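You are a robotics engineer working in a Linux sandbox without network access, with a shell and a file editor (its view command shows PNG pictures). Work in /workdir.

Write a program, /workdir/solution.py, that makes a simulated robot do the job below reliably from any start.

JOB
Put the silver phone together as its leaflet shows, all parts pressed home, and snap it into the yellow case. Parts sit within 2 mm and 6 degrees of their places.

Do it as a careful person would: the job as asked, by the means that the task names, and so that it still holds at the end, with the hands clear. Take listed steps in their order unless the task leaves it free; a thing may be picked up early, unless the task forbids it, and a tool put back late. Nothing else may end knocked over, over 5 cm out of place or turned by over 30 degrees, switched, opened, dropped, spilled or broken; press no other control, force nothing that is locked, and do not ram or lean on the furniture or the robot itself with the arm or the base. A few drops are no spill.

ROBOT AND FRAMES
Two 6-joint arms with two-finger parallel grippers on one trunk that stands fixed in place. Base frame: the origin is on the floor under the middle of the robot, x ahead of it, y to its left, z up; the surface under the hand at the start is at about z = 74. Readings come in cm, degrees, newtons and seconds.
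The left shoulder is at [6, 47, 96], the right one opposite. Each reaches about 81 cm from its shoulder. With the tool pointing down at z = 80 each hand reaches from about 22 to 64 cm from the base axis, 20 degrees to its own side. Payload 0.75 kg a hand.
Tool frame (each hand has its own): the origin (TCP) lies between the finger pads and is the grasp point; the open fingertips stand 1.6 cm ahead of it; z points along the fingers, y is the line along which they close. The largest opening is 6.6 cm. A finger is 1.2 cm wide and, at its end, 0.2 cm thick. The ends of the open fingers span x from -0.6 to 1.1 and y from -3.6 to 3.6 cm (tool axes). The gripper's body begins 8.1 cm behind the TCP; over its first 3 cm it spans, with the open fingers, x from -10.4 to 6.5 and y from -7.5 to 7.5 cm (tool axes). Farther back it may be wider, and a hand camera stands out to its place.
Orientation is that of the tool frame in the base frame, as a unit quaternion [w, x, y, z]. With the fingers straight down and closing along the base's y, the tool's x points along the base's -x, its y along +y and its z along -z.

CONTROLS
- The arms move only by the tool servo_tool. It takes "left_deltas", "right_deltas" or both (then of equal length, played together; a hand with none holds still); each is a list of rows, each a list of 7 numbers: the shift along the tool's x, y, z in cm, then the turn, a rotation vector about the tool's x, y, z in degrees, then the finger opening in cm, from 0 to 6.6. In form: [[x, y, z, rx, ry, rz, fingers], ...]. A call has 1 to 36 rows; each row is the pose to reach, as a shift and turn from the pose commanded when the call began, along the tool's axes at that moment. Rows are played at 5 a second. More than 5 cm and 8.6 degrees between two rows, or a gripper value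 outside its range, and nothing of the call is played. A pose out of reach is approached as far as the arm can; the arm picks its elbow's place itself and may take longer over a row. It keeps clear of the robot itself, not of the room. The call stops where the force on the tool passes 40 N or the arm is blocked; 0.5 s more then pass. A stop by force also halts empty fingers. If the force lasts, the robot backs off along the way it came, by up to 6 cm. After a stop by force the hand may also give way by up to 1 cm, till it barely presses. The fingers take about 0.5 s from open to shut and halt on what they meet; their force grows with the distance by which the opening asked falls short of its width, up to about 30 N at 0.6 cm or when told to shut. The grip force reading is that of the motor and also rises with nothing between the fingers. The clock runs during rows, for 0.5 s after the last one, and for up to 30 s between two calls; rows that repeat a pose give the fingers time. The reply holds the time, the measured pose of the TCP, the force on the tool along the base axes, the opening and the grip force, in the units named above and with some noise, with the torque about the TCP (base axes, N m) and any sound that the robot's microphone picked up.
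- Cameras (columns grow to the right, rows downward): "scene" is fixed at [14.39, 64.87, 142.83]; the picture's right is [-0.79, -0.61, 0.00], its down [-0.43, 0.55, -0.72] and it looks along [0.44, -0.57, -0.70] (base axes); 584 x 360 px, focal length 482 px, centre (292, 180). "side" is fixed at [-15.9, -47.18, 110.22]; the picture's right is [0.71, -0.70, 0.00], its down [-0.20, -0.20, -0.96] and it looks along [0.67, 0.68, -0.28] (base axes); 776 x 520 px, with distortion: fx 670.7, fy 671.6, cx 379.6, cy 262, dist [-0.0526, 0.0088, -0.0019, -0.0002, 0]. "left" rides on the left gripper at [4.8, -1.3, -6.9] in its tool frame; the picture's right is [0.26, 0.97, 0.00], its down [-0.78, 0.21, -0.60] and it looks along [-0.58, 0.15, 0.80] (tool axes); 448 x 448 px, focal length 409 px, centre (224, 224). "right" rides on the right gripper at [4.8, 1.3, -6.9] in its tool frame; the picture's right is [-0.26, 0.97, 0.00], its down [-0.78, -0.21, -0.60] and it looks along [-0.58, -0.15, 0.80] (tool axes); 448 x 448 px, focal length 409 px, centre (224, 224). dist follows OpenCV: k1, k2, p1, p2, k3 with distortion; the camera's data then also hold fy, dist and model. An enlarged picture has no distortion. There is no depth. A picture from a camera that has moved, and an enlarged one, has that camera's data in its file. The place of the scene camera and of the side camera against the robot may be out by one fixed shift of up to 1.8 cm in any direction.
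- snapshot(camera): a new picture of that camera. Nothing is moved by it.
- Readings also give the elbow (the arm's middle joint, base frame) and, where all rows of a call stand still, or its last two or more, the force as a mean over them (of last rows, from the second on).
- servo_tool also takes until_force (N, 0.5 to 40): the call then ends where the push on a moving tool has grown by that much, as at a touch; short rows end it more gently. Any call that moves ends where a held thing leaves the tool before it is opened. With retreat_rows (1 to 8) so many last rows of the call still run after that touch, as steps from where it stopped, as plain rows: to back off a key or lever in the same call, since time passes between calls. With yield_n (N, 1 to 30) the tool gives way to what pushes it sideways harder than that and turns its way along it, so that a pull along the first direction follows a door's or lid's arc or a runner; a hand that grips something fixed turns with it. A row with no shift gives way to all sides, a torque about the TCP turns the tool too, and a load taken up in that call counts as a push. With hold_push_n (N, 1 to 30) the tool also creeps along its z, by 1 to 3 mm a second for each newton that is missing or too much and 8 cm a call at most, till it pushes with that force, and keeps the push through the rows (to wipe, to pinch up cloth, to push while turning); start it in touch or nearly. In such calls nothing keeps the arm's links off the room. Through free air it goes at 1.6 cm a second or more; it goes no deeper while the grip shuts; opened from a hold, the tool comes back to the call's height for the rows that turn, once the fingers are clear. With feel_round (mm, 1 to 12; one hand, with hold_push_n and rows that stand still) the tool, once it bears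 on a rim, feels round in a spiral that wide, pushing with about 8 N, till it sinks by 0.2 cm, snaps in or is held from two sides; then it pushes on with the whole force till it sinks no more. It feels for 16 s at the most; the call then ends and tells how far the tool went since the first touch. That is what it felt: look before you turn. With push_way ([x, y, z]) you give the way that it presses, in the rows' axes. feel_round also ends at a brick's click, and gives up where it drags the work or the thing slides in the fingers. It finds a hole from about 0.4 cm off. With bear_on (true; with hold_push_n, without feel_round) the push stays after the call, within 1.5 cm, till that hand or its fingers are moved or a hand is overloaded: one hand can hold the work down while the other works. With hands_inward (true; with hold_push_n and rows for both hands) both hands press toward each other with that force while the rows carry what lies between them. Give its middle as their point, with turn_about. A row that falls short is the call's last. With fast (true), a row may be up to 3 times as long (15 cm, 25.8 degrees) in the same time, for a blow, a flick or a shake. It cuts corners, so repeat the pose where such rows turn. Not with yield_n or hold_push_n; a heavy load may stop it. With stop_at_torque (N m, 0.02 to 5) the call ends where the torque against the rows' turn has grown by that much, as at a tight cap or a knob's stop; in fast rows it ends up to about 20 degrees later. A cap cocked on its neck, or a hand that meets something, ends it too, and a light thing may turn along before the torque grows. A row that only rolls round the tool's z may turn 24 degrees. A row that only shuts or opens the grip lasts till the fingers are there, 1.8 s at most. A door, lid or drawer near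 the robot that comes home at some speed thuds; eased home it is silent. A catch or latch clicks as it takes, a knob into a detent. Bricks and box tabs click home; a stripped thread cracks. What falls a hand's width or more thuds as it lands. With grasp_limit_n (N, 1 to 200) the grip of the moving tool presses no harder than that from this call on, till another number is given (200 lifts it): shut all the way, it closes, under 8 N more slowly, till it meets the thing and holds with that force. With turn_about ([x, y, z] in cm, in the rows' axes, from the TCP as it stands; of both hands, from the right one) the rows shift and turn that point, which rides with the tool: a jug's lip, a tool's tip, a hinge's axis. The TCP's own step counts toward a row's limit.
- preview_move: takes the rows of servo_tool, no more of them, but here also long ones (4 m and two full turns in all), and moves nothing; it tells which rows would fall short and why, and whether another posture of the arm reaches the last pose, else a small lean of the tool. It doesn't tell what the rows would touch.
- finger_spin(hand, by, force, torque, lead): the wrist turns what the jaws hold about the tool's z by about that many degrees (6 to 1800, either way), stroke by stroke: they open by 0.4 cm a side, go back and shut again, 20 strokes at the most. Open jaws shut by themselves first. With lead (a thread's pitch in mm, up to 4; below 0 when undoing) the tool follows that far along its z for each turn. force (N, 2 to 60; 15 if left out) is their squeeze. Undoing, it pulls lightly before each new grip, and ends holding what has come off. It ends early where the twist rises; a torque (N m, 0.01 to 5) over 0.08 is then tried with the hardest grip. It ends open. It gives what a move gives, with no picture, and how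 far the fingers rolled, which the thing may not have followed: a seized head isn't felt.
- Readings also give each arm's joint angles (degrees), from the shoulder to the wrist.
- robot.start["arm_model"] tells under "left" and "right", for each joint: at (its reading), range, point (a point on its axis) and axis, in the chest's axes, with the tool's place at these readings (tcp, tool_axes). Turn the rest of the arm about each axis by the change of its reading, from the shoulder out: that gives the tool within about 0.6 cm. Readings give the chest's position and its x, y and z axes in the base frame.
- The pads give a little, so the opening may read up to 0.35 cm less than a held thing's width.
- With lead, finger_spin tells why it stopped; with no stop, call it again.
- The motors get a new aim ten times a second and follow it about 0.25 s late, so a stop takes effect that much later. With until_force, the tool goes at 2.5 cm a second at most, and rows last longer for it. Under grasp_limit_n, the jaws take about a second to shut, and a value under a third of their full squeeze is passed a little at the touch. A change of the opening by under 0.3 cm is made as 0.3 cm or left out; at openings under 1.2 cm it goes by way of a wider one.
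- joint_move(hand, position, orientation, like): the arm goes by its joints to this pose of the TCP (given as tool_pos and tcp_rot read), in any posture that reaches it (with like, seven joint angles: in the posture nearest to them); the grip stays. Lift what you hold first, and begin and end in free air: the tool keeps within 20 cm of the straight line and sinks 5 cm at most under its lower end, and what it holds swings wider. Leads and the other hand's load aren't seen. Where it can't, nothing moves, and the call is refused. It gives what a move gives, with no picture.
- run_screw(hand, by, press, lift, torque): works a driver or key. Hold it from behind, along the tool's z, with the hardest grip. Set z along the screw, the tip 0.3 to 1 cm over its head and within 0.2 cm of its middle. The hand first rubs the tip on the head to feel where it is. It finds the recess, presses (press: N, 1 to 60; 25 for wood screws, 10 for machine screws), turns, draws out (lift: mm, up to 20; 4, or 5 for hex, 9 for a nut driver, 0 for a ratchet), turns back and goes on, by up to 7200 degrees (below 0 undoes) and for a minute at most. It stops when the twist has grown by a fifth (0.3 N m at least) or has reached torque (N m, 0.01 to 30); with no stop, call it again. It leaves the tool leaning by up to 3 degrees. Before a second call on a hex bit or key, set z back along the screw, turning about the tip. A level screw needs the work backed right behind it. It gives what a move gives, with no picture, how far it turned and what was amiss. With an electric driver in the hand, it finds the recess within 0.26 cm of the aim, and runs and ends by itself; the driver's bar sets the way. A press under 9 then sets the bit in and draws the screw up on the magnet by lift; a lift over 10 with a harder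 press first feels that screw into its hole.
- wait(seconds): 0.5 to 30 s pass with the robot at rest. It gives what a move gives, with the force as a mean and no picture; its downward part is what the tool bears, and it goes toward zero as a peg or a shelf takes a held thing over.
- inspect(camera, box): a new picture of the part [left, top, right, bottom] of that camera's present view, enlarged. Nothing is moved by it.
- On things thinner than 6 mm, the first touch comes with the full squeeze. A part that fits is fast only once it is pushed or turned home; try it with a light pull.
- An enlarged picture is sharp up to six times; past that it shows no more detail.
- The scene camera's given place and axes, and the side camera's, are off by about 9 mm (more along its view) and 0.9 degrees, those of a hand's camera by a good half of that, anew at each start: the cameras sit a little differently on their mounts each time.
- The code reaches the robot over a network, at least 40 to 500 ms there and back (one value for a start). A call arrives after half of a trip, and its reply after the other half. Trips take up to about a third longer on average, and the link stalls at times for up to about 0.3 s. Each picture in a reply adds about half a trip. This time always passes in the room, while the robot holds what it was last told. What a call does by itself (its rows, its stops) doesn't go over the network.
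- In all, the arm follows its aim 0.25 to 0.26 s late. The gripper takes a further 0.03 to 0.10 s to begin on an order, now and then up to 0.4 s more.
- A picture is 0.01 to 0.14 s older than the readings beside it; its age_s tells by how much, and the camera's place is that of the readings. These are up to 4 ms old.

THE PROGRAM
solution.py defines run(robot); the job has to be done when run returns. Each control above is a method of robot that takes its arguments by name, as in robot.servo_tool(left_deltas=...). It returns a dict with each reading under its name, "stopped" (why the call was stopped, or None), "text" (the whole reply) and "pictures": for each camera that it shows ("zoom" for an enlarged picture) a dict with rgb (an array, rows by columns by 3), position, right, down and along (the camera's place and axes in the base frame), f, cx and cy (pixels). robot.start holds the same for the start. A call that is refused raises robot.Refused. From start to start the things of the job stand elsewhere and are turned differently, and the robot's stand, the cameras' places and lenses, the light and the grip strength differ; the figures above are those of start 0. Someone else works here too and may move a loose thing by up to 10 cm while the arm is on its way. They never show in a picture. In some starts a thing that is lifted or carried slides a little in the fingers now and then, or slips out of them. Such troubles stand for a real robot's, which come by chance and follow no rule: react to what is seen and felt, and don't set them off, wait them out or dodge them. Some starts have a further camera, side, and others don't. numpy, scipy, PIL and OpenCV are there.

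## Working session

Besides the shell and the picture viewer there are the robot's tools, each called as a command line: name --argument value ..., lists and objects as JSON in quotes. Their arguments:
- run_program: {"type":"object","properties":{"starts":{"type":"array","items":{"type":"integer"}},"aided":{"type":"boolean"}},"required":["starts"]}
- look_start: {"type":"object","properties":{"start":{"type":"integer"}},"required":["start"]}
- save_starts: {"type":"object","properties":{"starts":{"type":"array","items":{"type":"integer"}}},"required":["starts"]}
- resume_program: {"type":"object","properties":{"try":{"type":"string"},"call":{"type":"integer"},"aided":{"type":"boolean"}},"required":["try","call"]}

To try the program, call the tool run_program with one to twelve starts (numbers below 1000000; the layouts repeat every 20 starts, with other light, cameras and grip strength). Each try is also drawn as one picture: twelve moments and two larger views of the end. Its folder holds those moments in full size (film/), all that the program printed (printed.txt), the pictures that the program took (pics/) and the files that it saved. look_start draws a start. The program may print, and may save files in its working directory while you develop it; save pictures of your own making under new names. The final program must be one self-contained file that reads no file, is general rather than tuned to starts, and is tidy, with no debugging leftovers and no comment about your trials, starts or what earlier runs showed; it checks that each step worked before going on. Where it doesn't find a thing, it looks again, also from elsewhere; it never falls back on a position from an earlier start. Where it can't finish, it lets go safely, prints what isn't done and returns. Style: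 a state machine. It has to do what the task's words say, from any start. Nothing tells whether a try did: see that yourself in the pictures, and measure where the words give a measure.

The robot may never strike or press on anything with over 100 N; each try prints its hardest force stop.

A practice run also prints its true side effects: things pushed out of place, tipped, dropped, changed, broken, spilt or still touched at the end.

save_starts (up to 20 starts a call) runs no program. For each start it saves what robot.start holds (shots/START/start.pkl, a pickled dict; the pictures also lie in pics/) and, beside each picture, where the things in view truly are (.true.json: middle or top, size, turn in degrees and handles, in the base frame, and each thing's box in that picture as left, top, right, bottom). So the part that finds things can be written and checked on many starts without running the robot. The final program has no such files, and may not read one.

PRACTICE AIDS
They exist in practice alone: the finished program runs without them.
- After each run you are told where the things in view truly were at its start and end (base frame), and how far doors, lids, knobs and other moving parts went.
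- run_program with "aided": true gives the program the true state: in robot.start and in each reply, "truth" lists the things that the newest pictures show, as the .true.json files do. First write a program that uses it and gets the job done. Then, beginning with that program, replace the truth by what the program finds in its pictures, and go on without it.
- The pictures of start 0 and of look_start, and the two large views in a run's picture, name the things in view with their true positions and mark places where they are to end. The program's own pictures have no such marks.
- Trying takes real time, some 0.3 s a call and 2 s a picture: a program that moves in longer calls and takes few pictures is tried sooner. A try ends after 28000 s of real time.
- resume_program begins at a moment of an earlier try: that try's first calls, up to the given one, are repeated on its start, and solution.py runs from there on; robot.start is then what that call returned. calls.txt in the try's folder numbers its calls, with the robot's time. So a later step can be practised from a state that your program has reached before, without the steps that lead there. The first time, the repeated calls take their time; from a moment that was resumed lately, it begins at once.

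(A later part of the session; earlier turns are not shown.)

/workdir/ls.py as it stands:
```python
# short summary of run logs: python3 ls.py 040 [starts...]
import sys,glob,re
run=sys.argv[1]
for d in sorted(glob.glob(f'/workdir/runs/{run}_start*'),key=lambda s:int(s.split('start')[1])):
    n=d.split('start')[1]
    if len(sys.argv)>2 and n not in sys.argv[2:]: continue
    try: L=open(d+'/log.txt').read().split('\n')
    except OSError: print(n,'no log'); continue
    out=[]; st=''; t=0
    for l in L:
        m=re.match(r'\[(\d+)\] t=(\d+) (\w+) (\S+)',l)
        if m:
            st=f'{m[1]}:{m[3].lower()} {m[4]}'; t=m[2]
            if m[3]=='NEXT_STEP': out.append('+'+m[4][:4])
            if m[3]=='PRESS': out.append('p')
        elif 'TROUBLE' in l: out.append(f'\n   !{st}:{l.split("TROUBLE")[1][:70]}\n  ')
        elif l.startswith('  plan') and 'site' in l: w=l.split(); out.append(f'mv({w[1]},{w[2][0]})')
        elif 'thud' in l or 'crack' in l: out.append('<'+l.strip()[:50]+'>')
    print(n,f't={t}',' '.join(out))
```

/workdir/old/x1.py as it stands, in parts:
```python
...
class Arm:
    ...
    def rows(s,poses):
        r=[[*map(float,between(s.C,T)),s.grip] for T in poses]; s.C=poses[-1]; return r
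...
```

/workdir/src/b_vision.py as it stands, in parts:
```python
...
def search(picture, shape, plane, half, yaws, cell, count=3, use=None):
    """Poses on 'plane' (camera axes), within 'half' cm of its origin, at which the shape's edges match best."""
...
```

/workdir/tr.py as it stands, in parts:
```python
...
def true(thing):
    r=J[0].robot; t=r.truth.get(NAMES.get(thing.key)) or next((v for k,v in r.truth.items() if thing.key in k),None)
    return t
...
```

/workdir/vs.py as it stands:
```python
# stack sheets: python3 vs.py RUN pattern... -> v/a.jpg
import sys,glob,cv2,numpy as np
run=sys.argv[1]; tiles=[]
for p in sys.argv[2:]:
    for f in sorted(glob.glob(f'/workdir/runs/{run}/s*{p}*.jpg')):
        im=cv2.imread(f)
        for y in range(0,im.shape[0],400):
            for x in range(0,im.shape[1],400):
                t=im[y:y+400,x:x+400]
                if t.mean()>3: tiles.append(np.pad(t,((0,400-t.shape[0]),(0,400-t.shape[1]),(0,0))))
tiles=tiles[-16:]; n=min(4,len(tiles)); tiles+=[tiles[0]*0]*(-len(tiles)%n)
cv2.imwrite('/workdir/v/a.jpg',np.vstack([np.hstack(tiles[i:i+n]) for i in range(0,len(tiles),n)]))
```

run_program --starts '[2,4,6,7,13,9]' --aided true

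```text
start 2: the program ran to its end; ended at 792 s after 537 calls; force stops 1, the hardest at 40 N; side effects: none; picture: runs/047_start2/film.png
truly, at the start (base frame, cm): yellow phone case middle [37.8, -0.3, 74.4], turned -79.0 degrees; earpiece speaker middle [22.9, 24.0, 75.5], turned 23.0 degrees; square loudspeaker middle [26.9, -23.8, 75.5], turned -79.0 degrees; vibration motor middle [29.1, -28.9, 75.5], turned 13.0 degrees; silver phone frame middle [27.9, -0.6, 74.3], turned -94.0 degrees; green logic board middle [34.4, 17.5, 75.4], turned -67.0 degrees; steel shield lid middle [33.5, 23.1, 75.4], turned -53.0 degrees; camera module middle [31.2, 27.5, 75.5], turned -76.0 degrees; blue charging board middle [24.8, -18.8, 75.5], turned -59.0 degrees; slim red battery middle [40.8, 2.6, 75.0], turned -69.0 degrees; black touch screen middle [34.7, -20.5, 75.4], turned -70.0 degrees; square parts board middle [31.5, -21.8, 74.6], turned -67.0 degrees; square parts board middle [28.9, 20.6, 74.6], turned -67.0 degrees; smartphone leaflet middle [62.3, -4.1, 87.3], turned -104.0 degrees
truly, at the end (base frame, cm): yellow phone case middle [37.8, -0.3, 74.4], turned -79.0 degrees; earpiece speaker middle [35.6, 4.5, 74.4], turned -78.0 degrees; square loudspeaker middle [40.4, -5.1, 74.5], turned 102.0 degrees; vibration motor middle [37.1, -5.8, 74.4], turned -78.0 degrees; silver phone frame middle [37.8, -0.3, 74.5], turned -79.0 degrees; green logic board middle [37.2, 2.6, 74.4], turned -79.0 degrees; steel shield lid middle [37.1, 2.5, 74.6], turned -78.0 degrees; camera module middle [38.0, 5.0, 74.5], turned -79.0 degrees; blue charging board middle [38.6, -5.4, 74.5], turned -79.0 degrees; slim red battery middle [38.1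, -1.6, 74.5], turned -78.0 degrees; black touch screen middle [37.8, -0.3, 74.9], turned -78.0 degrees; square parts board middle [31.5, -21.8, 74.6], turned -67.0 degrees; square parts board middle [29.0, 20.6, 74.6], turned -67.0 degrees; green plug middle [37.2, 47.1, 74.5], turned -90.0 degrees; green lead middle [25.9, 50.5, 74.2]; green plug middle [37.2, 53.9, 74.5], turned -90.0 degrees
Pressed home: logic board
Pressed home: shield lid
Pressed home: earpiece
Pressed home: camera module
Pressed home: charging board
Pressed home: vibration motor
[399] press speaker: Setback: stopped in row 8 (right hand): the force on the tool passed its limit at 40 N (the readings are from after the stop); the commanded pose is now the measured one
Pressed home: loudspeaker
Pressed home: battery
Pressed home: screen
Pressed home: phone
The phone is put together and sits in its case.
calls 537 pics 147 clock 792

start 4: the program ran to its end; ended at 1280 s after 809 calls; force stops 1, the hardest at 40 N; side effects: none; picture: runs/047_start4/film.png
truly, at the start (base frame, cm): yellow phone case middle [50.7, -6.8, 74.7], turned 151.0 degrees; earpiece speaker middle [40.1, 15.0, 75.5], turned 0.0 degrees; square loudspeaker middle [41.0, -33.9, 75.5], turned -112.0 degrees; vibration motor middle [40.0, -39.3, 75.5], turned -20.0 degrees; silver phone frame middle [36.3, -16.1, 74.3], turned -84.0 degrees; green logic board middle [48.1, 4.5, 75.4], turned -90.0 degrees; steel shield lid middle [49.5, 10.0, 75.4], turned -76.0 degrees; camera module middle [49.1, 15.0, 75.5], turned -99.0 degrees; blue charging board middle [41.9, -28.5, 75.5], turned -92.0 degrees; slim red battery middle [52.5, -1.6, 74.5], turned 72.0 degrees; black touch screen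 middle [49.3, -35.4, 75.4], turned -103.0 degrees; square parts board middle [44.3, 9.5, 74.6], turned -90.0 degrees; square parts board middle [45.9, -34.8, 74.6], turned -100.0 degrees; green plug middle [47.1, 37.1, 74.5], turned -90.0 degrees; green lead middle [35.9, 40.5, 74.2]
truly, at the end (base frame, cm): yellow phone case middle [46.4, -7.0, 74.4], turned 99.0 degrees; earpiece speaker middle [48.4, -11.9, 74.4], turned -81.0 degrees; square loudspeaker middle [44.1, -2.1, 74.5], turned -81.0 degrees; vibration motor middle [47.3, -1.6, 74.4], turned 98.0 degrees; silver phone frame middle [46.4, -7.0, 74.5], turned 99.0 degrees; green logic board middle [46.8, -9.9, 74.4], turned 99.0 degrees; steel shield lid middle [46.9, -9.9, 74.6], turned 98.0 degrees; camera module middle [45.9, -12.3, 74.5], turned 99.0 degrees; blue charging board middle [45.8, -1.8, 74.5], turned 100.0 degrees; slim red battery middle [46.2, -5.7, 74.5], turned 99.0 degrees; black touch screen middle [46.4, -7.0, 74.9], turned 99.0 degrees; green lead middle [35.9, 40.5, 74.2]; square parts board middle [45.9, -34.8, 74.6], turned -100.0 degrees; green plug middle [47.1, 37.1, 74.5], turned -90.0 degrees; green plug middle [47.1, 43.9, 74.5], turned -90.0 degrees; white plug middle [46.9, 52.1, 74.4], turned -90.0 degrees
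Pressed home: logic board
Pressed home: shield lid
[197] lower earpiece: Setback: stopped in row 20 (left hand): the held thing left the tool; the commanded pose is now the measured one
Pressed home: earpiece
Pressed home: camera module
Pressed home: charging board
Pressed home: vibration motor
Pressed home: loudspeaker
[454] grasp battery: Setback: the fingers can't get beside the battery
[458] grasp battery: Setback: the yellow case isn't where it was
Pressed home: battery
Pressed home: screen
[703] press frame: Setback: stopped in row 8 (right hand): the force on the tool passed its limit at 40 N (the readings are from after the stop); the commanded pose is now the measured one
[751] grasp frame: Setback: the fingers can't get beside the phone
Pressed home: phone
The phone is put together and sits in its case.
calls 809 pics 187 clock 1280

start 6: the program ran to its end; ended at 326 s after 218 calls; force stops 0; side effects: none; picture: runs/047_start6/film.png
truly, at the start (base frame, cm): yellow phone case middle [52.9, 3.9, 74.4], turned -93.0 degrees; earpiece speaker middle [40.8, 30.6, 75.5], turned -18.0 degrees; square loudspeaker middle [40.3, -14.5, 75.5], turned -119.0 degrees; vibration motor middle [38.7, -19.8, 75.5], turned -27.0 degrees; silver phone frame middle [41.8, 3.6, 74.3], turned -105.0 degrees; green logic board middle [45.1, 18.2, 75.4], turned -108.0 degrees; steel shield lid middle [48.2, 23.0, 75.4], turned -94.0 degrees; camera module middle [49.3, 27.8, 75.5], turned -117.0 degrees; blue charging board middle [41.9, -9.3, 75.5], turned -99.0 degrees; slim red battery middle [55.8, 6.5, 75.1], turned -159.0 degrees; black touch screen middle [48.4, -17.0, 75.4], turned -110.0 degrees; square parts board middle [43.1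, 24.1, 74.6], turned -108.0 degrees; square parts board middle [45.1, -16.0, 74.6], turned -107.0 degrees
truly, at the end (base frame, cm): yellow phone case middle [52.9, 3.9, 74.4], turned -93.0 degrees; earpiece speaker middle [33.7, 5.5, 74.5], turned -57.0 degrees; square loudspeaker middle [40.3, -14.5, 75.5], turned -119.0 degrees; vibration motor middle [38.7, -19.8, 75.5], turned -27.0 degrees; silver phone frame middle [36.0, 1.5, 74.3], turned -75.0 degrees; green logic board middle [35.2, 4.3, 74.3], turned -75.0 degrees; steel shield lid middle [35.1, 4.3, 74.5], turned -74.0 degrees; camera module middle [49.2, 27.9, 75.5], turned -117.0 degrees; blue charging board middle [41.9, -9.3, 75.5], turned -99.0 degrees; slim red battery middle [55.8, 6.5, 75.1], turned -159.0 degrees; black touch screen middle [48.4, -17.0, 75.4], turned -110.0 degrees; square parts board middle [43.0, 24.1, 74.6], turned -108.0 degrees; square parts board middle [45.1, -16.0, 74.6], turned -107.0 degrees; blue silicone pad middle [47.0, -53.8, 75.4], turned -88.0 degrees; open red phone middle [55.2, -53.8, 75.6], turned -93.0 degrees
Pressed home: logic board
Pressed home: shield lid
[170] lower earpiece: Setback: stopped in row 12 (left hand): the held thing left the tool; the commanded pose is now the measured one
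[213] grasp earpiece: Setback: the fingers missed the earpiece
[218] choose earpiece: Setback: there is no way to move the earpiece
stopped by cfg
calls 218 pics 78 clock 325

start 7: the program ran to its end; ended at 802 s after 579 calls; force stops 0; side effects: none; picture: runs/047_start7/film.png
truly, at the start (base frame, cm): yellow phone case middle [51.9, -0.3, 74.4], turned -65.0 degrees; earpiece speaker middle [41.1, 28.0, 75.5], turned 8.0 degrees; square loudspeaker middle [39.9, -23.2, 75.5], turned -109.0 degrees; vibration motor middle [39.3, -28.7, 75.5], turned -17.0 degrees; silver phone frame middle [36.1, -2.5, 74.3], turned -86.0 degrees; green logic board middle [50.5, 18.7, 75.4], turned -82.0 degrees; steel shield lid middle [51.1, 24.4, 75.4], turned -68.0 degrees; camera module middle [50.0, 29.2, 75.5], turned -91.0 degrees; blue charging board middle [40.6, -17.8, 75.5], turned -89.0 degrees; slim red battery middle [51.8, 6.3, 75.1], turned -178.0 degrees; black touch screen middle [48.4, -24.3, 75.4], turned -100.0 degrees; square parts board middle [44.9, -23.9, 74.6], turned -97.0 degrees; square parts board middle [46.0, 23.1, 74.6], turned -82.0 degrees; smartphone leaflet middle [69.8, 8.4, 87.3], turned -91.0 degrees
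truly, at the end (base frame, cm): yellow phone case middle [32.0, 15.8, 74.4], turned -85.0 degrees; earpiece speaker middle [33.6, 10.8, 74.4], turned 94.0 degrees; square loudspeaker middle [30.0, 20.8, 74.5], turned -86.0 degrees; vibration motor middle [33.2, 21.1, 74.4], turned 94.0 degrees; silver phone frame middle [31.9, 15.8, 74.5], turned 95.0 degrees; green logic board middle [32.2, 12.9, 74.4], turned 95.0 degrees; steel shield lid middle [32.3, 12.9, 74.6], turned 94.0 degrees; camera module middle [31.1, 10.6, 74.5], turned 95.0 degrees; blue charging board middle [31.7, 21.0, 74.5], turned 96.0 degrees; slim red battery middle [31.8, 17.1, 74.5], turned 95.0 degrees; black touch screen middle [31.9, 15.8, 74.9], turned 95.0 degrees; green lead middle [35.9, 50.5, 74.2]; square parts board middle [44.9, -23.9, 74.6], turned -97.0 degrees; square parts board middle [46.0, 23.1, 74.6], turned -82.0 degrees; green plug middle [47.2, 47.1, 74.5], turned -90.0 degrees; blue silicone pad middle [42.0, -58.8, 75.4], turned -88.0 degrees
Pressed home: logic board
Pressed home: shield lid
Pressed home: earpiece
Pressed home: camera module
Pressed home: charging board
Pressed home: vibration motor
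Pressed home: loudspeaker
Pressed home: battery
Pressed home: screen
Pressed home: phone
The phone is put together and sits in its case.
calls 579 pics 151 clock 802

start 13: the program ran to its end; ended at 974 s after 587 calls; force stops 1, the hardest at 40 N; side effects: none; picture: runs/047_start13/film.png
truly, at the start (base frame, cm): yellow phone case middle [41.5, -9.7, 74.4], turned -78.0 degrees; earpiece speaker middle [30.2, 19.0, 75.5], turned -18.0 degrees; square loudspeaker middle [29.8, -29.8, 75.5], turned -113.0 degrees; vibration motor middle [28.8, -35.2, 75.5], turned -21.0 degrees; silver phone frame middle [23.7, -9.8, 74.3], turned -76.0 degrees; green logic board middle [34.6, 6.6, 75.4], turned -108.0 degrees; steel shield lid middle [37.6, 11.4, 75.4], turned -94.0 degrees; camera module middle [38.7, 16.3, 75.5], turned -117.0 degrees; blue charging board middle [30.8, -24.4, 75.5], turned -93.0 degrees; slim red battery middle [28.7, 6.5, 75.3], turned 129.0 degrees; black touch screen middle [38.1, -31.4, 75.4], turned -104.0 degrees; square parts board middle [32.5, 12.5, 74.6], turned -108.0 degrees; square parts board middle [34.7, -30.7, 74.6], turned -101.0 degrees; smartphone leaflet middle [63.2, -18.4, 87.3], turned -101.0 degrees; open red phone middle [40.2, -68.8, 75.6], turned -93.0 degrees; blue silicone pad middle [32.0, -68.8, 75.4], turned -88.0 degrees
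truly, at the end (base frame, cm): yellow phone case middle [41.5, -9.7, 74.4], turned -78.0 degrees; earpiece speaker middle [39.1, -4.8, 74.6], turned -78.0 degrees; square loudspeaker middle [44.0, -14.5, 74.5], turned 102.0 degrees; vibration motor middle [40.8, -15.2, 74.4], turned -77.0 degrees; silver phone frame middle [41.5, -9.7, 74.5], turned -78.0 degrees; green logic board middle [40.8, -6.9, 74.4], turned -77.0 degrees; steel shield lid middle [40.7, -6.9, 74.6], turned -79.0 degrees; camera module middle [41.6, -4.4, 74.5], turned -76.0 degrees; blue charging board middle [42.3, -14.9, 74.5], turned -77.0 degrees; slim red battery middle [41.7, -11.0, 74.5], turned -78.0 degrees; black touch screen middle [41.4, -9.8, 75.0], turned -78.0 degrees; green lead middle [25.9, 40.5, 74.2]; square parts board middle [34.7, -30.7, 74.6], turned -101.0 degrees; green plug middle [37.2, 37.1, 74.5], turned -90.0 degrees; green plug middle [37.2, 43.9, 74.5], turned -90.0 degrees; white plug middle [36.9, 52.1, 74.4], turned -90.0 degrees
[83] grasp logic: Setback: stopped in row 1 (right hand): the force on the tool passed its limit at 40 N (the readings are from after the stop); the commanded pose is now the measured one
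Pressed home: logic board
Pressed home: shield lid
Pressed home: earpiece
Pressed home: camera module
Pressed home: charging board
Pressed home: vibration motor
Pressed home: loudspeaker
Pressed home: battery
Pressed home: screen
Pressed home: phone
The phone is put together and sits in its case.
calls 587 pics 153 clock 974

start 9: the program ran to its end; ended at 783 s after 591 calls; force stops 0; side effects: none; picture: runs/047_start9/film.png
truly, at the start (base frame, cm): yellow phone case middle [48.3, -5.9, 74.4], turned -89.0 degrees; earpiece speaker middle [39.8, 19.7, 75.5], turned -5.0 degrees; square loudspeaker middle [40.3, -29.3, 75.5], turned -77.0 degrees; vibration motor middle [42.6, -34.3, 75.5], turned 15.0 degrees; silver phone frame middle [29.4, -6.4, 74.3], turned -80.0 degrees; green logic board middle [46.8, 8.5, 75.4], turned -95.0 degrees; steel shield lid middle [48.7, 13.9, 75.4], turned -81.0 degrees; camera module middle [48.8, 18.9, 75.5], turned -104.0 degrees; blue charging board middle [38.0, -24.3, 75.5], turned -57.0 degrees; slim red battery middle [55.4, 30.1, 74.2], turned 77.0 degrees; black touch screen middle [48.0, -25.7, 75.4], turned -68.0 degrees; square parts board middle [44.8, -27.2, 74.6], turned -65.0 degrees; square parts board middle [43.5, 13.8, 74.6], turned -95.0 degrees
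truly, at the end (base frame, cm): yellow phone case middle [48.5, -6.0, 74.4], turned -89.0 degrees; earpiece speaker middle [47.1, -0.8, 74.4], turned -89.0 degrees; square loudspeaker middle [50.0, -11.2, 74.5], turned 91.0 degrees; vibration motor middle [46.8, -11.2, 74.4], turned -89.0 degrees; silver phone frame middle [48.5, -6.0, 74.5], turned -89.0 degrees; green logic board middle [48.4, -3.1, 74.4], turned -89.0 degrees; steel shield lid middle [48.3, -3.1, 74.6], turned -89.0 degrees; camera module middle [49.6, -0.8, 74.5], turned -89.0 degrees; blue charging board middle [48.3, -11.2, 74.5], turned -89.0 degrees; slim red battery middle [48.5, -7.3, 74.5], turned -90.0 degrees; black touch screen middle [48.5, -6.0, 74.9], turned -89.0 degrees; green lead middle [30.9, 45.5, 74.2]; green plug middle [42.2, 42.1, 74.5], turned -90.0 degrees; square parts board middle [44.8, -27.2, 74.6], turned -65.0 degrees; green plug middle [42.2, 48.9, 74.5], turned -90.0 degrees; square parts board middle [43.4, 13.9, 74.6], turned -95.0 degrees
Pressed home: logic board
Pressed home: shield lid
Pressed home: earpiece
Pressed home: camera module
Pressed home: charging board
Pressed home: vibration motor
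Pressed home: loudspeaker
Pressed home: battery
Pressed home: screen
Pressed home: phone
The phone is put together and sits in its case.
calls 591 pics 213 clock 783
```

```bash
cd /workdir; python3 ls.py 047
```

```text
2 t=785 mv(frame,r) p +logi p +shie mv(frame,r) p +earp p +came p +char p +moto p 
   !391:press speaker: stopped in row 8 (right hand): the force on the tool passed its limit
   +spea p +batt p +scre p +fram
4 t=1275 mv(frame,r) p +logi p +shie 
   !195:lower earpiece: stopped in row 20 (left hand): the held thing left the tool; the comm
   p +earp p +came p +char p +moto p +spea 
   !410:grasp battery: the fingers can't get beside the battery
   mv(case,r) 
   !455:grasp battery: the yellow case isn't where it was
   mv(battery,r) p +batt p +scre p p p 
   !679:press frame: stopped in row 8 (right hand): the force on the tool passed its limit
   
   !711:grasp frame: the fingers can't get beside the phone
   p +fram
6 t=322 mv(frame,l) p +logi p +shie 
   !169:lower earpiece: stopped in row 12 (left hand): the held thing left the tool; the comm
   
   !175:grasp earpiece: the fingers missed the earpiece
   
   !215:choose earpiece: there is no way to move the earpiece
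  
7 t=798 mv(frame,r) p +logi p +shie p +earp p +came p +char p +moto p +spea p +batt p +scre mv(case,l) mv(case,l) p p p +fram
9 t=778 mv(frame,r) p +logi p +shie p +earp p +came p +char p +moto p +spea p +batt p +scre p +fram
13 t=969 mv(frame,r) 
   !71:grasp logic: stopped in row 1 (right hand): the force on the tool passed its limit
   p +logi p +shie p p +earp p +came mv(battery,l) p +char p +moto p +spea p +batt p +scre p +fram
```

```bash
cd /workdir && grep -A40 "CHOOSE earpiece" runs/047_start13/log.txt | cut -c1-200 | sed '/CHOOSE camera/q'; grep -h -A3 "bear" runs/047_start*/log.txt | grep -c bear; python3 - <<'E'
import glob,re
for d in sorted(glob.glob('/workdir/runs/04[07]_start*')):
    key=None;o=[]
    for l in open(d+'/log.txt'):
        m=re.match(r'\[\d+\] t=\d+ PRESS (\w+)',l)
        if m: o.append('| '+m[1][:4])
        m=re.search(r'bear (\S+) .* low (\S+) \[.* (\S+)\]',l)
        if m: o.append(f'{m[2]}({float(m[3]):.0f})' if float(m[1])>6 else 'd')
        if 'heard' in l: o.append('*')
    print(d[-7:],' '.join(o))
E
python3 vs.py 047_start13 _earpiece
```

```text
[170] t=286 CHOOSE earpiece
  plan earpiece left turn 0 at [0.   0.   0.07] lean 0 cost 0.50 seat cpu 0.0
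[170] t=286 GRASP earpiece
  [172] see earpiece s1.00 v1.00 (29.89,19.02,75.26) yaw -17.5 tilt 0.2 moved [-0.09 -0.04 -0.04  0.05  0.24  0.03] true [30.1, 19.0] z[75.3, 75.7] yaw -18.0 tilt 0
  [174] see earpiece s1.00 v1.00 (29.88,19.05,75.29) yaw -17.5 tilt 0.2 moved [-0.04  0.01 -0.01 -0.    0.24  0.02] true [30.1, 19.0] z[75.3, 75.7] yaw -18.0 tilt 0
  [174] ease 0 calls [ 0.06 -0.05  0.08 -0.07] -> [ 0.06 -0.05  0.08 -0.07] 0.08159936500869946
  [176] ease 1 calls [ 0.06  0.01 -0.07 -0.13] -> [-0.02  0.02  0.    0.1 ] 0.00332411620452433
  [177] follow earpiece s1.00 v1.00 [ 0.01 -0.02  0.02 -0.02  0.13  0.01]
  [182] held s1.00 v0.82 moved [0.03 0.01 0.01 0.54 0.26 0.45] opening 2.04 (29.50,19.44,77.88) yaw -17.2 tilt 2.1 true [29.7, 19.4] z[77.8, 78.3] yaw -18.0 tilt 1
[182] t=306 LOWER earpiece
  [184] see frame s0.93 v0.62 (29.91,-3.59,74.05) yaw -75.7 tilt 0.2 moved [-0.03  0.01  0.03  0.25 -0.02 -0.01] true [30.1, -3.6] z[74.0, 74.6] yaw -76.0 tilt 0
  [186] held s1.00 v0.82 moved [-0.01 -0.01  0.01 -0.73 -0.46 -0.25] opening 2.04 (27.43,1.13,78.35) yaw -75.9 tilt 0.8 true [27.6, 1.2] z[78.3, 78.7] yaw -76.0 tilt 1
  [189] held s0.84 v0.82 moved [ 0.02  0.01 -0.01  1.18 -2.39  0.39] opening 2.04 (27.45,1.08,74.63) yaw -75.5 tilt 2.9 true [27.6, 1.1] z[74.6, 75.0] yaw -76.0 tilt 0
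  [189] follow frame s0.72 v0.23 [ 0.02 -0.   -0.07 -0.09  0.08  0.09]
  [192] ease 3 calls [-0.03 -0.01 -0.2   0.11] -> [ 0.04 -0.04  0.04  0.09] 0.06395623134578443
[194] t=326 CHECK earpiece
  [196] see frame s0.88 v0.57 (29.82,-3.54,74.03) yaw -75.6 tilt 0.1 moved [-0.08 -0.06  0.01  0.09  0.17  0.08] true [30.0, -3.5] z[74.0, 74.6] yaw -76.0 tilt 0
  [196] see earpiece s1.00 v1.00 (27.30,1.25,74.38) yaw -76.2 tilt 3.8 moved [-0.12 -0.01  0.09 -1.01  3.59 -0.58] true [27.5, 1.3] z[74.1, 74.7] yaw -76.0 tilt 9
[196] t=327 PRESS earpiece
  [200] ease 1 calls [ 0.03 -0.11 -0.06  0.31] -> [ 0.05  0.05  0.01 -0.12] 0.0062925153396236055
  [202] bear 14.0 [-0.04 -0.02  0.18] low 0.16 [-0.4 -0.6 22. ]
  [204] bear 21.0 [-0.09  0.03  0.18] low 0.12 [ 3.9 -7.2 26.7]
  [206] bear 27.0 [-0.07  0.    0.16] low 0.12 [ 1.2 -2.8 33.8]
[207] t=348 CHECK earpiece
  [209] see frame s0.87 v0.58 (29.74,-3.36,74.07) yaw -75.7 tilt 0.0 moved [-0.22 -0.05  0.05  0.04  0.07 -0.05] true [29.9, -3.4] z[74.0, 74.6] yaw -76.0 tilt 0
  [209] see earpiece s0.80 v1.00 (27.22,1.41,74.36) yaw -76.5 tilt 3.7 moved [-0.1  -0.01  0.15 -1.67  3.23 -0.83] true [27.4, 1.4] z[74.1, 74.7] yaw -76.0 tilt 11
[209] t=350 PRESS earpiece
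  [212] ease 0 calls [ 0.05 -0.05  0.04 -0.05] -> [ 0.05 -0.05  0.04 -0.05] 0.03544861073206107
  [214] bear 5 [ 0.04 -0.06  0.11] low 0.09 [ 1.5 -1.5 15.2]
  [216] bear 15.0 [ 0.02 -0.05  0.13] low 0.08 [ 4.9 -8.3 23.8]
  [218] bear 22.0 [ 0.   -0.03  0.12] low 0.07 [ 4.6 -8.6 27.5]
  [220] bear 28.0 [ 0.   -0.03  0.12] low 0.06 [  5.5 -12.3  37.6]
[221] t=375 CHECK earpiece
  [223] see frame s0.88 v0.57 (29.70,-3.33,74.04) yaw -75.7 tilt 0.2 moved [-0.11 -0.04  0.01 -0.02  0.17 -0.  ] true [29.9, -3.3] z[74.0, 74.6] yaw -76.0 tilt 0
  [223] see earpiece s0.78 v1.00 (27.17,1.47,74.38) yaw -76.5 tilt 4.1 moved [-0.12 -0.01  0.19 -1.57  3.67 -0.8 ] true [27.4, 1.5] z[74.1, 74.7] yaw -76.0 tilt 11
[223] t=377 NEXT_STEP earpiece
[223] t=377 CHOOSE camera
135
_start0 
_start1 | logi * -0.04(20)
start11 | logi * 0.06(23) | shie * 0.03(21) | earp 0.00(20) 0.01(26) 0.01(36) | came * 0.01(22) | char *
_start3 | logi * -0.06(21)
_start8 | logi * 0.01(20) | shie * 0.03(21) | earp -0.01(24) -0.03(35) | came * -0.02(22) | char * -0.04(21) | moto -0.04(19) -0.03(27) -0.03(36) | spea 0.11(21) 0.11(27) 0.10(36) | batt * -0.05(21) | scre d 0.06(20) * -0.04(24)
_start9 
start13 | logi * -0.00(19) | shie * -0.02(20) | earp 0.12(27) 0.12(34) | earp d 0.08(24) 0.07(28) 0.06(38) | came * -0.12(21) | char * -0.03(19) | moto -0.01(21) 0.01(28) -0.00(36) | spea 0.03(22) 0.01(27) 0.01(34) | batt * -0.05(18) | scre d 0.03(21) * * -0.02(26) | fram * 0.16(20)
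_start2 | logi * -0.05(19) | shie * -0.05(20) | earp -0.09(18) -0.08(25) -0.08(28) | came * -0.16(19) | char * -0.03(18) | moto -0.02(18) -0.01(29) -0.05(35) | spea 0.02(20) 0.02(28) | batt * -0.08(18) | scre 0.05(21) * -0.07(26) | fram -0.01(18) * -0.11(26)
_start4 | logi * -0.02(20) | shie * -0.01(19) | earp -0.07(21) -0.07(24) -0.07(28) | came * -0.08(17) | char * -0.03(21) | moto -0.03(19) -0.07(27) -0.07(29) | spea -0.02(21) -0.02(25) -0.02(32) | batt * 0.05(19) | scre 0.05(19) * -0.03(22) | fram d 0.49(20) 0.47(34) | fram d 0.07(20) 0.07(24) 0.04(30) 0.05(22) 0.04(25) 0.01(36) -0.06(21) -0.11(32) | fram d 0.31(24) 0.31(32) 0.29(37) 0.31(24) 0.32(31) | fram * -0.04(20)
_start6 | logi * 0.03(23) | shie * 0.05(18)
_start7 | logi * -0.01(20) | shie * | earp -0.03(20) -0.04(25) -0.04(32) | came * -0.04(18) | char * -0.00(20) | moto -0.04(20) -0.08(26) -0.09(30) | spea -0.00(21) 0.01(26) -0.02(33) | batt * -0.03(21) | scre 0.02(20) * -0.08(26) | fram 0.06(18) -0.03(21) -0.06(32) | fram d -0.07(18) -0.06(25) -0.07(30) -0.08(22) -0.10(30) -0.12(30) -0.08(20) -0.09(22) | fram d -0.05(19) -0.06(27) -0.10(32) -0.07(22) -0.08(27) -0.09(32) -0.06(24) -0.08(32) -0.08(32)
_start9 | logi * -0.03(19) | shie * -0.00(20) | earp -0.04(19) -0.02(24) -0.01(28) | came * -0.10(19) | char * -0.07(21) | moto -0.00(21) -0.00(28) -0.01(34) | spea 0.02(20) 0.01(23) 0.00(30) | batt * -0.06(19) | scre 0.04(21) * -0.04(20) | fram * -0.06(20)
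```

View /workdir/v/a.jpg

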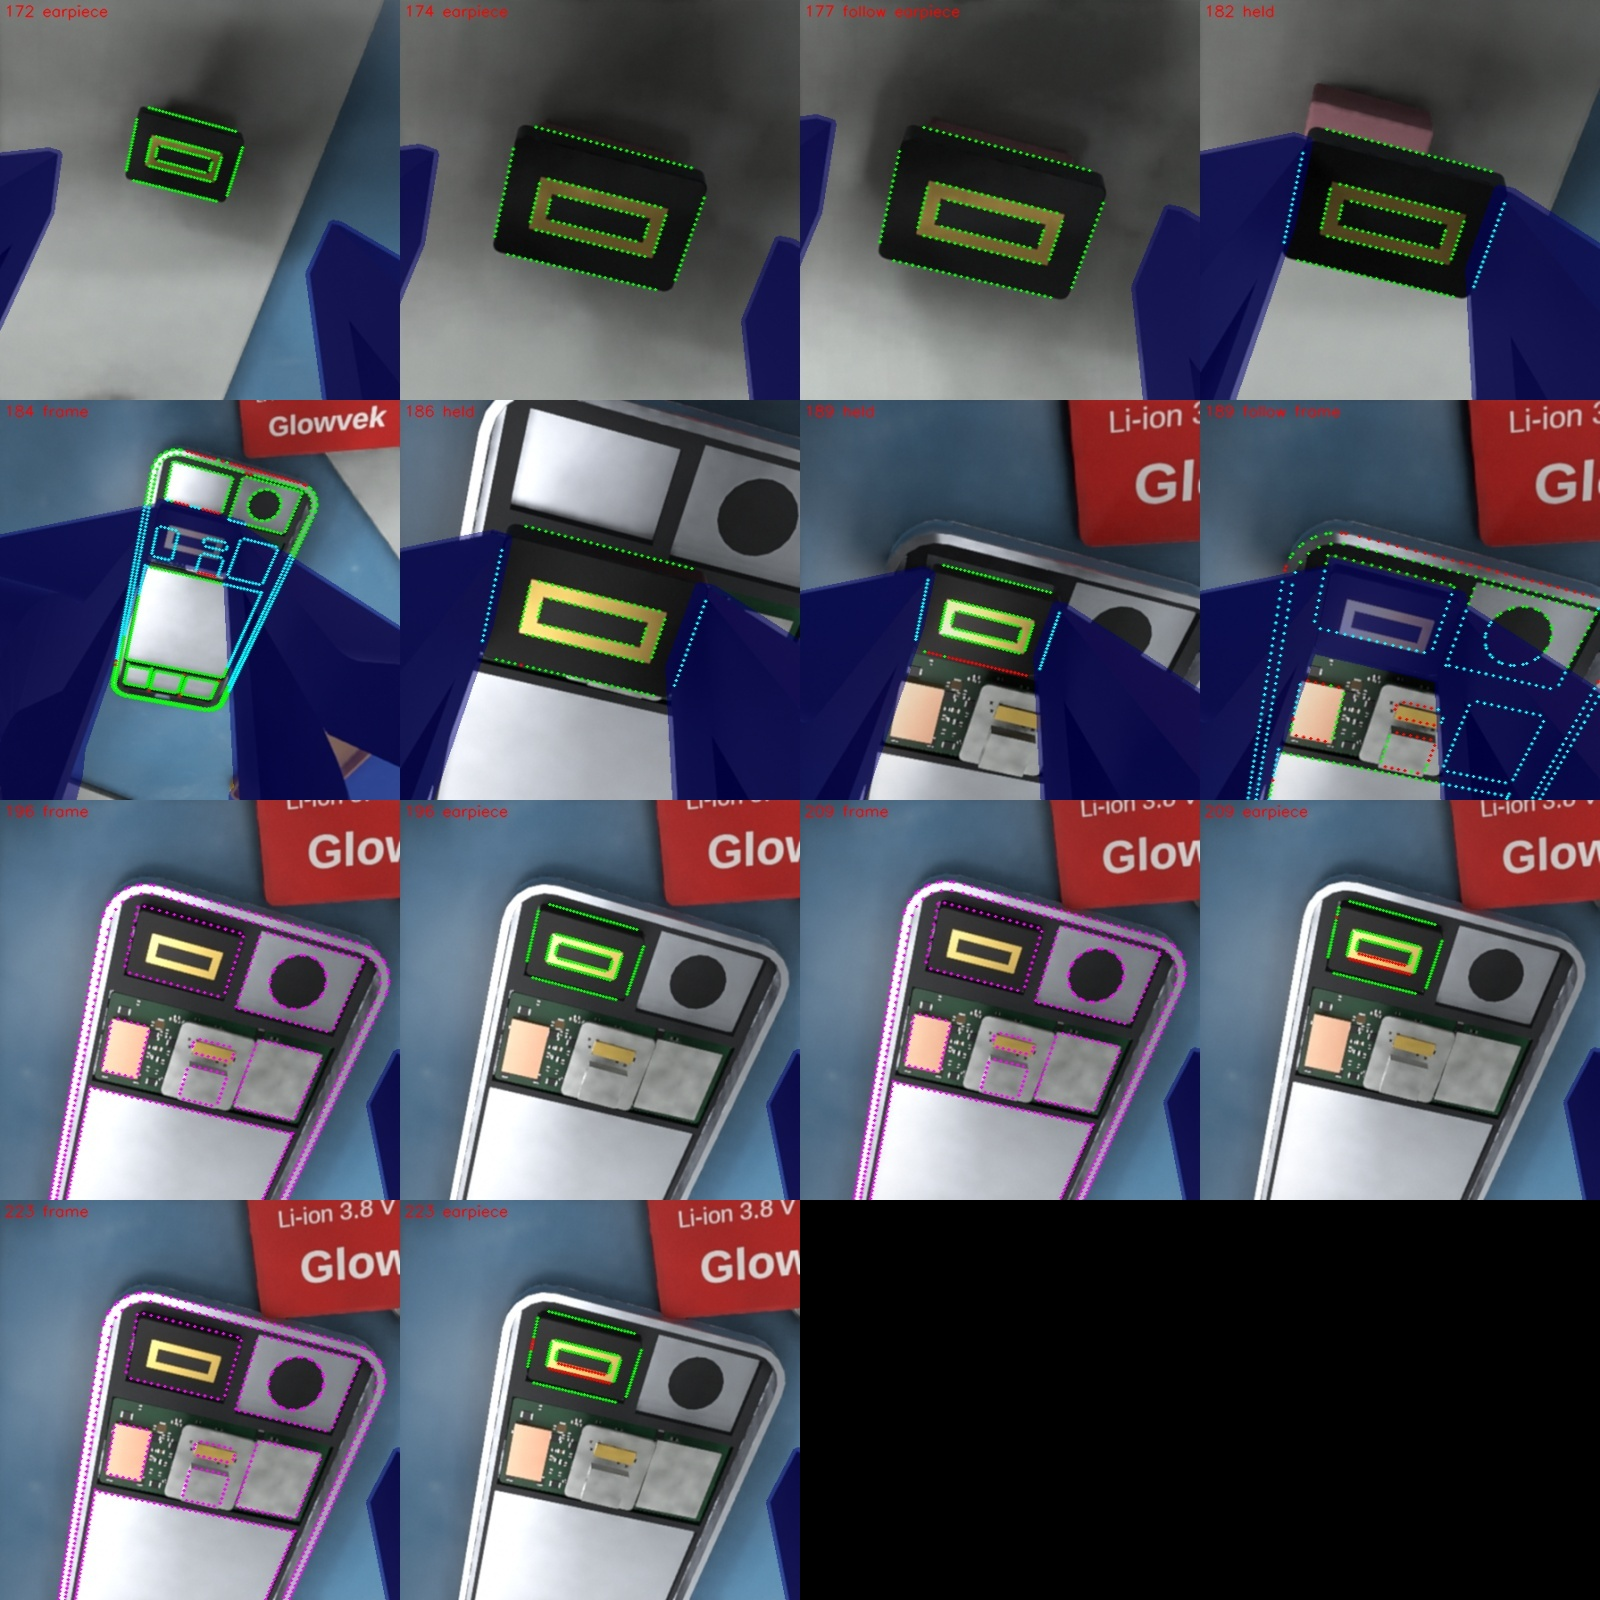

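```bash
cd /workdir && cat > ld.py <<'E'
# landings: python3 ld.py 'glob'
import glob,re,sys
for d in sorted(glob.glob('/workdir/runs/'+sys.argv[1]+'_start*')):
    st=None; key=None; fm=''; rows=[]; last=''; turn=''
    for l in open(d+'/log.txt'):
        m=re.match(r'\[\d+\] t=\d+ (\w+) (\w+)',l)
        if m: prev,st,key=st,m[1],m[2]
        m=re.match(r'  plan (\w+) (\w+) turn (\S+)',l)
        if m: turn=m[2][0]+m[3]
        if st=='LOWER' and ' ease ' in l: last=re.sub(r'\s+',' ',l.split('->')[1].split(']')[0][2:]).strip()
        m=re.search(r'see (\w+) s(\S+) .* moved \[(.*)\] true.*tilt (\S+)',l)
        if m and st=='CHECK':
            v=[float(x) for x in m[3].split()]
            if m[1]!=key: fm=f'{v[0]:.2f},{v[1]:.2f}'
            elif len(sys.argv)<3 or key in sys.argv[2:]:
                if prev=='LOWER': rows.append(f'\n  {key[:4]} {turn} base {fm} off {v[0]:.2f},{v[1]:.2f},{v[2]+.15:.2f} t{m[4]}')
                else: rows.append(f' => {v[0]:.2f},{v[1]:.2f},{v[2]+.03:.2f} ({v[3]:.0f},{v[4]:.0f}) t{m[4]}')
                fm=''
    print(d.split('/')[-1],''.join(rows))
E
python3 ld.py '04[07]'
```

```text
040_start0 
040_start1 
  logi l-90 base 0.01,0.01 off 0.02,0.00,0.13 t0 => 0.00,-0.01,-0.01 (-0,0) t0
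040_start11 
  logi l90 base 0.02,-0.01 off 0.00,-0.02,0.18 t0 => -0.01,-0.00,0.00 (1,0) t0
  shie l0 base -0.09,0.02 off 0.04,-0.01,0.14 t0 => 0.02,0.00,0.04 (-1,1) t0
  earp l0 base -0.03,-0.04 off 0.04,0.03,0.20 t2 => 0.02,0.03,0.02 (-0,-3) t0
  came l0 base -0.38,0.03 off -0.01,0.01,0.08 t0 => 0.03,0.01,-0.06 (-0,-1) t0
  char r0 base -0.01,0.02 off 0.01,0.01,0.11 t0 => 0.06,-0.01,-0.03 (-1,-2) t0
040_start3 
  logi l90 base -0.16,-0.05 off -0.01,-0.02,0.11 t0 => -0.01,0.03,-0.07 (1,0) t0
040_start8 
  logi l-90 base 0.01,0.00 off -0.02,-0.00,0.15 t0 => 0.01,-0.02,-0.02 (-0,-0) t0
  shie l-90 base -0.01,-0.00 off 0.00,-0.02,0.13 t0 => 0.01,-0.05,-0.04 (-1,2) t0
  earp l0 base -0.02,-0.04 off 0.02,0.01,0.18 t0 => -0.04,-0.00,0.08 (1,-1) t0
  came l0 base 0.02,-0.00 off 0.04,-0.01,0.03 t0 => 0.04,0.01,-0.08 (0,-0) t0
  char r0 base 0.01,-0.04 off 0.03,0.00,0.15 t0 => 0.08,0.00,-0.07 (4,-9) t0
  moto r180 base 0.03,-0.02 off 0.02,-0.03,0.14 t13 => -0.02,0.03,-0.09 (2,1) t0
  spea r0 base 0.01,0.01 off -0.00,0.06,0.20 t2 => -0.01,0.05,0.12 (6,-0) t7
  batt r90 base -0.03,0.02 off -0.01,0.01,0.15 t0 => -0.01,0.02,0.01 (-1,-1) t0
  scre r180 base  off 0.03,-0.14,0.10 t0 => 0.07,-0.09,-0.01 (-0,-0) t0
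040_start9 
047_start13 
  logi l-90 base -0.00,-0.02 off -0.00,-0.02,0.17 t0 => 0.01,-0.02,-0.02 (0,-1) t0
  shie l0 base -0.20,0.03 off -0.02,-0.02,0.16 t0 => 0.02,-0.00,0.04 (1,2) t0
  earp l0 base -0.08,-0.06 off -0.12,-0.01,0.24 t9 => -0.10,-0.01,0.18 (-2,3) t11 => -0.12,-0.01,0.22 (-2,4) t11
  came l0 base -0.05,0.04 off 0.02,-0.02,0.06 t0 => 0.04,0.01,-0.08 (1,-0) t0
  char r0 base -0.05,0.01 off -0.01,0.03,0.16 t0 => 0.05,-0.01,-0.06 (3,-2) t0
  moto r0 base 0.05,-0.05 off 0.01,-0.02,0.11 t6 => 0.04,-0.04,-0.02 (-1,-0) t0
  spea r0 base 0.02,0.02 off -0.07,-0.01,0.24 t1 => -0.06,-0.02,0.10 (0,1) t0
  batt l0 base 0.05,-0.10 off -0.01,0.02,0.14 t0 => 0.00,0.04,0.03 (-1,-1) t0
  scre r180 base  off 0.13,-0.07,0.10 t0 => 0.10,-0.10,0.12 (-0,-0) t0
  fram r180 base -0.02,-0.00 off 0.07,-0.00,0.23 t0 => 0.14,-0.03,0.24 (-0,-1) t0
047_start2 
  logi l90 base -0.01,-0.02 off 0.02,0.04,0.12 t0 => -0.01,0.03,-0.05 (1,0) t0
  shie l0 base -0.06,0.01 off 0.03,-0.01,0.15 t0 => 0.01,0.00,0.05 (0,3) t0
  earp l180 base 0.01,0.02 off 0.00,0.01,0.09 t4 => 0.01,-0.01,0.01 (-1,1) t0
  came l0 base 0.01,0.01 off 0.01,0.01,0.02 t0 => 0.05,0.00,-0.12 (-0,-1) t0
  char r90 base 0.12,0.01 off -0.02,-0.02,0.19 t0 => 0.01,0.04,-0.07 (-1,1) t0
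  moto r90 base 0.02,0.03 off 0.02,0.03,0.10 t5 => 0.04,0.01,-0.04 (-1,-1) t0
  spea r90 base 0.03,0.07 off 0.01,0.00,0.03 t0 => -0.02,-0.03,0.02 (-0,0) t0
  batt l180 base -0.03,0.04 off 0.01,-0.01,0.15 t0 => 0.01,0.00,0.02 (-0,-0) t0
  scre r180 base  off -0.02,0.02,0.15 t0 => 0.08,-0.06,0.01 (-0,-0) t0
  fram l180 base -0.05,0.02 off 0.10,0.00,0.22 t0 => 0.09,0.01,0.18 (0,-1) t0
047_start4 
  logi l90 base 0.02,0.01 off 0.01,-0.03,0.17 t0 => -0.00,0.00,-0.01 (1,-0) t0
  shie l0 base -0.12,-0.04 off -0.00,-0.02,0.18 t0 => 0.02,0.00,0.03 (2,1) t0
  earp l0 base 0.02,-0.03 off -0.01,-0.01,0.11 t1 => -0.02,0.00,0.06 (3,-1) t0
  came l0 base -0.00,0.03 off 0.00,0.03,0.07 t0 => 0.01,-0.00,-0.03 (-0,-0) t0
  char r0 base -0.01,-0.02 off 0.01,0.01,0.19 t0 => 0.08,-0.00,-0.06 (2,-8) t0
  moto r180 base -0.00,-0.02 off 0.03,0.01,0.10 t6 => 0.02,0.01,-0.04 (1,1) t0
  spea r0 base 0.00,0.03 off 0.02,-0.02,0.06 t0 => 0.03,0.03,0.04 (0,-0) t0
  batt r90 base -0.07,-0.07 off 0.04,-0.03,0.18 t0 => 0.01,-0.01,0.05 (-0,-0) t0
  scre r180 base  off -0.01,0.02,0.13 t0 => 0.03,-0.01,0.02 (-0,-0) t0
  fram r0 base 0.99,-0.19 off -0.51,-0.01,0.11 t0 => -0.61,-0.04,0.09 (2,-5) t0 => -0.14,0.02,0.06 (1,1) t2
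  fram r0 base 0.05,-0.02 off -0.30,-0.00,0.15 t8 => -0.10,-0.03,0.07 (0,0) t0
047_start6 
  logi l90 base 0.01,-0.01 off -0.03,0.03,0.12 t0 => -0.01,0.02,-0.05 (1,0) t0
  shie l0 base -0.03,-0.03 off 0.00,-0.02,0.15 t0 => 0.01,0.03,0.04 (4,2) t0
047_start7 
  logi l-90 base 0.01,0.02 off -0.00,0.03,0.14 t0 => 0.00,-0.02,-0.04 (-0,0) t0
  shie l90 base -0.06,-0.08 off 0.01,0.01,0.14 t0 => 0.01,0.01,0.04 (1,0) t0
  earp l180 base -0.00,0.01 off 0.01,0.01,0.09 t7 => 0.04,0.01,0.08 (-1,0) t0
  came l0 base -0.01,-0.01 off 0.01,-0.00,0.11 t0 => 0.07,0.02,-0.14 (1,-1) t0
  char r0 base -0.00,-0.01 off 0.03,-0.00,0.10 t0 => 0.09,-0.01,-0.10 (1,-7) t0
  moto r180 base 0.06,-0.05 off -0.02,0.07,0.10 t1 => -0.04,0.07,-0.13 (3,1) t0
  spea r0 base -0.01,-0.02 off -0.02,-0.03,0.15 t0 => -0.03,-0.02,0.05 (-1,0) t0
  batt l90 base -0.03,0.01 off -0.02,0.04,0.15 t0 => -0.00,0.02,0.03 (-1,-1) t0
  scre r180 base  off -0.00,-0.01,0.15 t0 => 0.03,-0.03,0.01 (-0,-0) t0
  fram l0 base 0.03,0.04 off -0.03,-0.00,0.18 t0 => -0.14,0.00,0.16 (-0,0) t0 => -0.14,0.01,0.15 (-0,0) t0 => -0.14,0.00,0.16 (-0,0) t0
047_start9 
  logi l90 base 0.02,0.01 off -0.02,-0.01,0.14 t0 => -0.01,0.05,-0.11 (1,-0) t0
  shie l0 base 0.02,0.02 off 0.04,0.01,0.13 t0 => 0.00,0.00,0.07 (-0,2) t0
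  earp l0 base 0.02,0.01 off 0.02,0.01,0.06 t1 => -0.03,0.00,0.05 (3,-3) t0
  came l0 base -0.03,0.03 off 0.06,0.02,0.07 t0 => 0.05,0.01,-0.11 (-1,-1) t0
  char r0 base -0.00,-0.03 off -0.00,0.01,0.18 t0 => 0.06,-0.01,-0.05 (3,-2) t0
  moto r0 base 0.04,-0.04 off 0.01,-0.02,0.14 t1 => 0.02,-0.01,-0.05 (-3,-1) t0
  spea r0 base -0.01,-0.03 off -0.05,-0.00,0.21 t1 => 0.01,-0.03,0.03 (-0,-2) t0
  batt l180 base -0.04,-0.04 off 0.00,0.01,0.13 t0 => 0.00,0.03,0.00 (-1,-1) t0
  scre r180 base  off 0.03,-0.01,0.15 t0 => 0.09,-0.05,0.04 (0,-0) t0
  fram r0 base 0.02,0.14 off -0.05,0.02,0.24 t0 => 0.15,-0.02,0.09 (-0,0) t0
```

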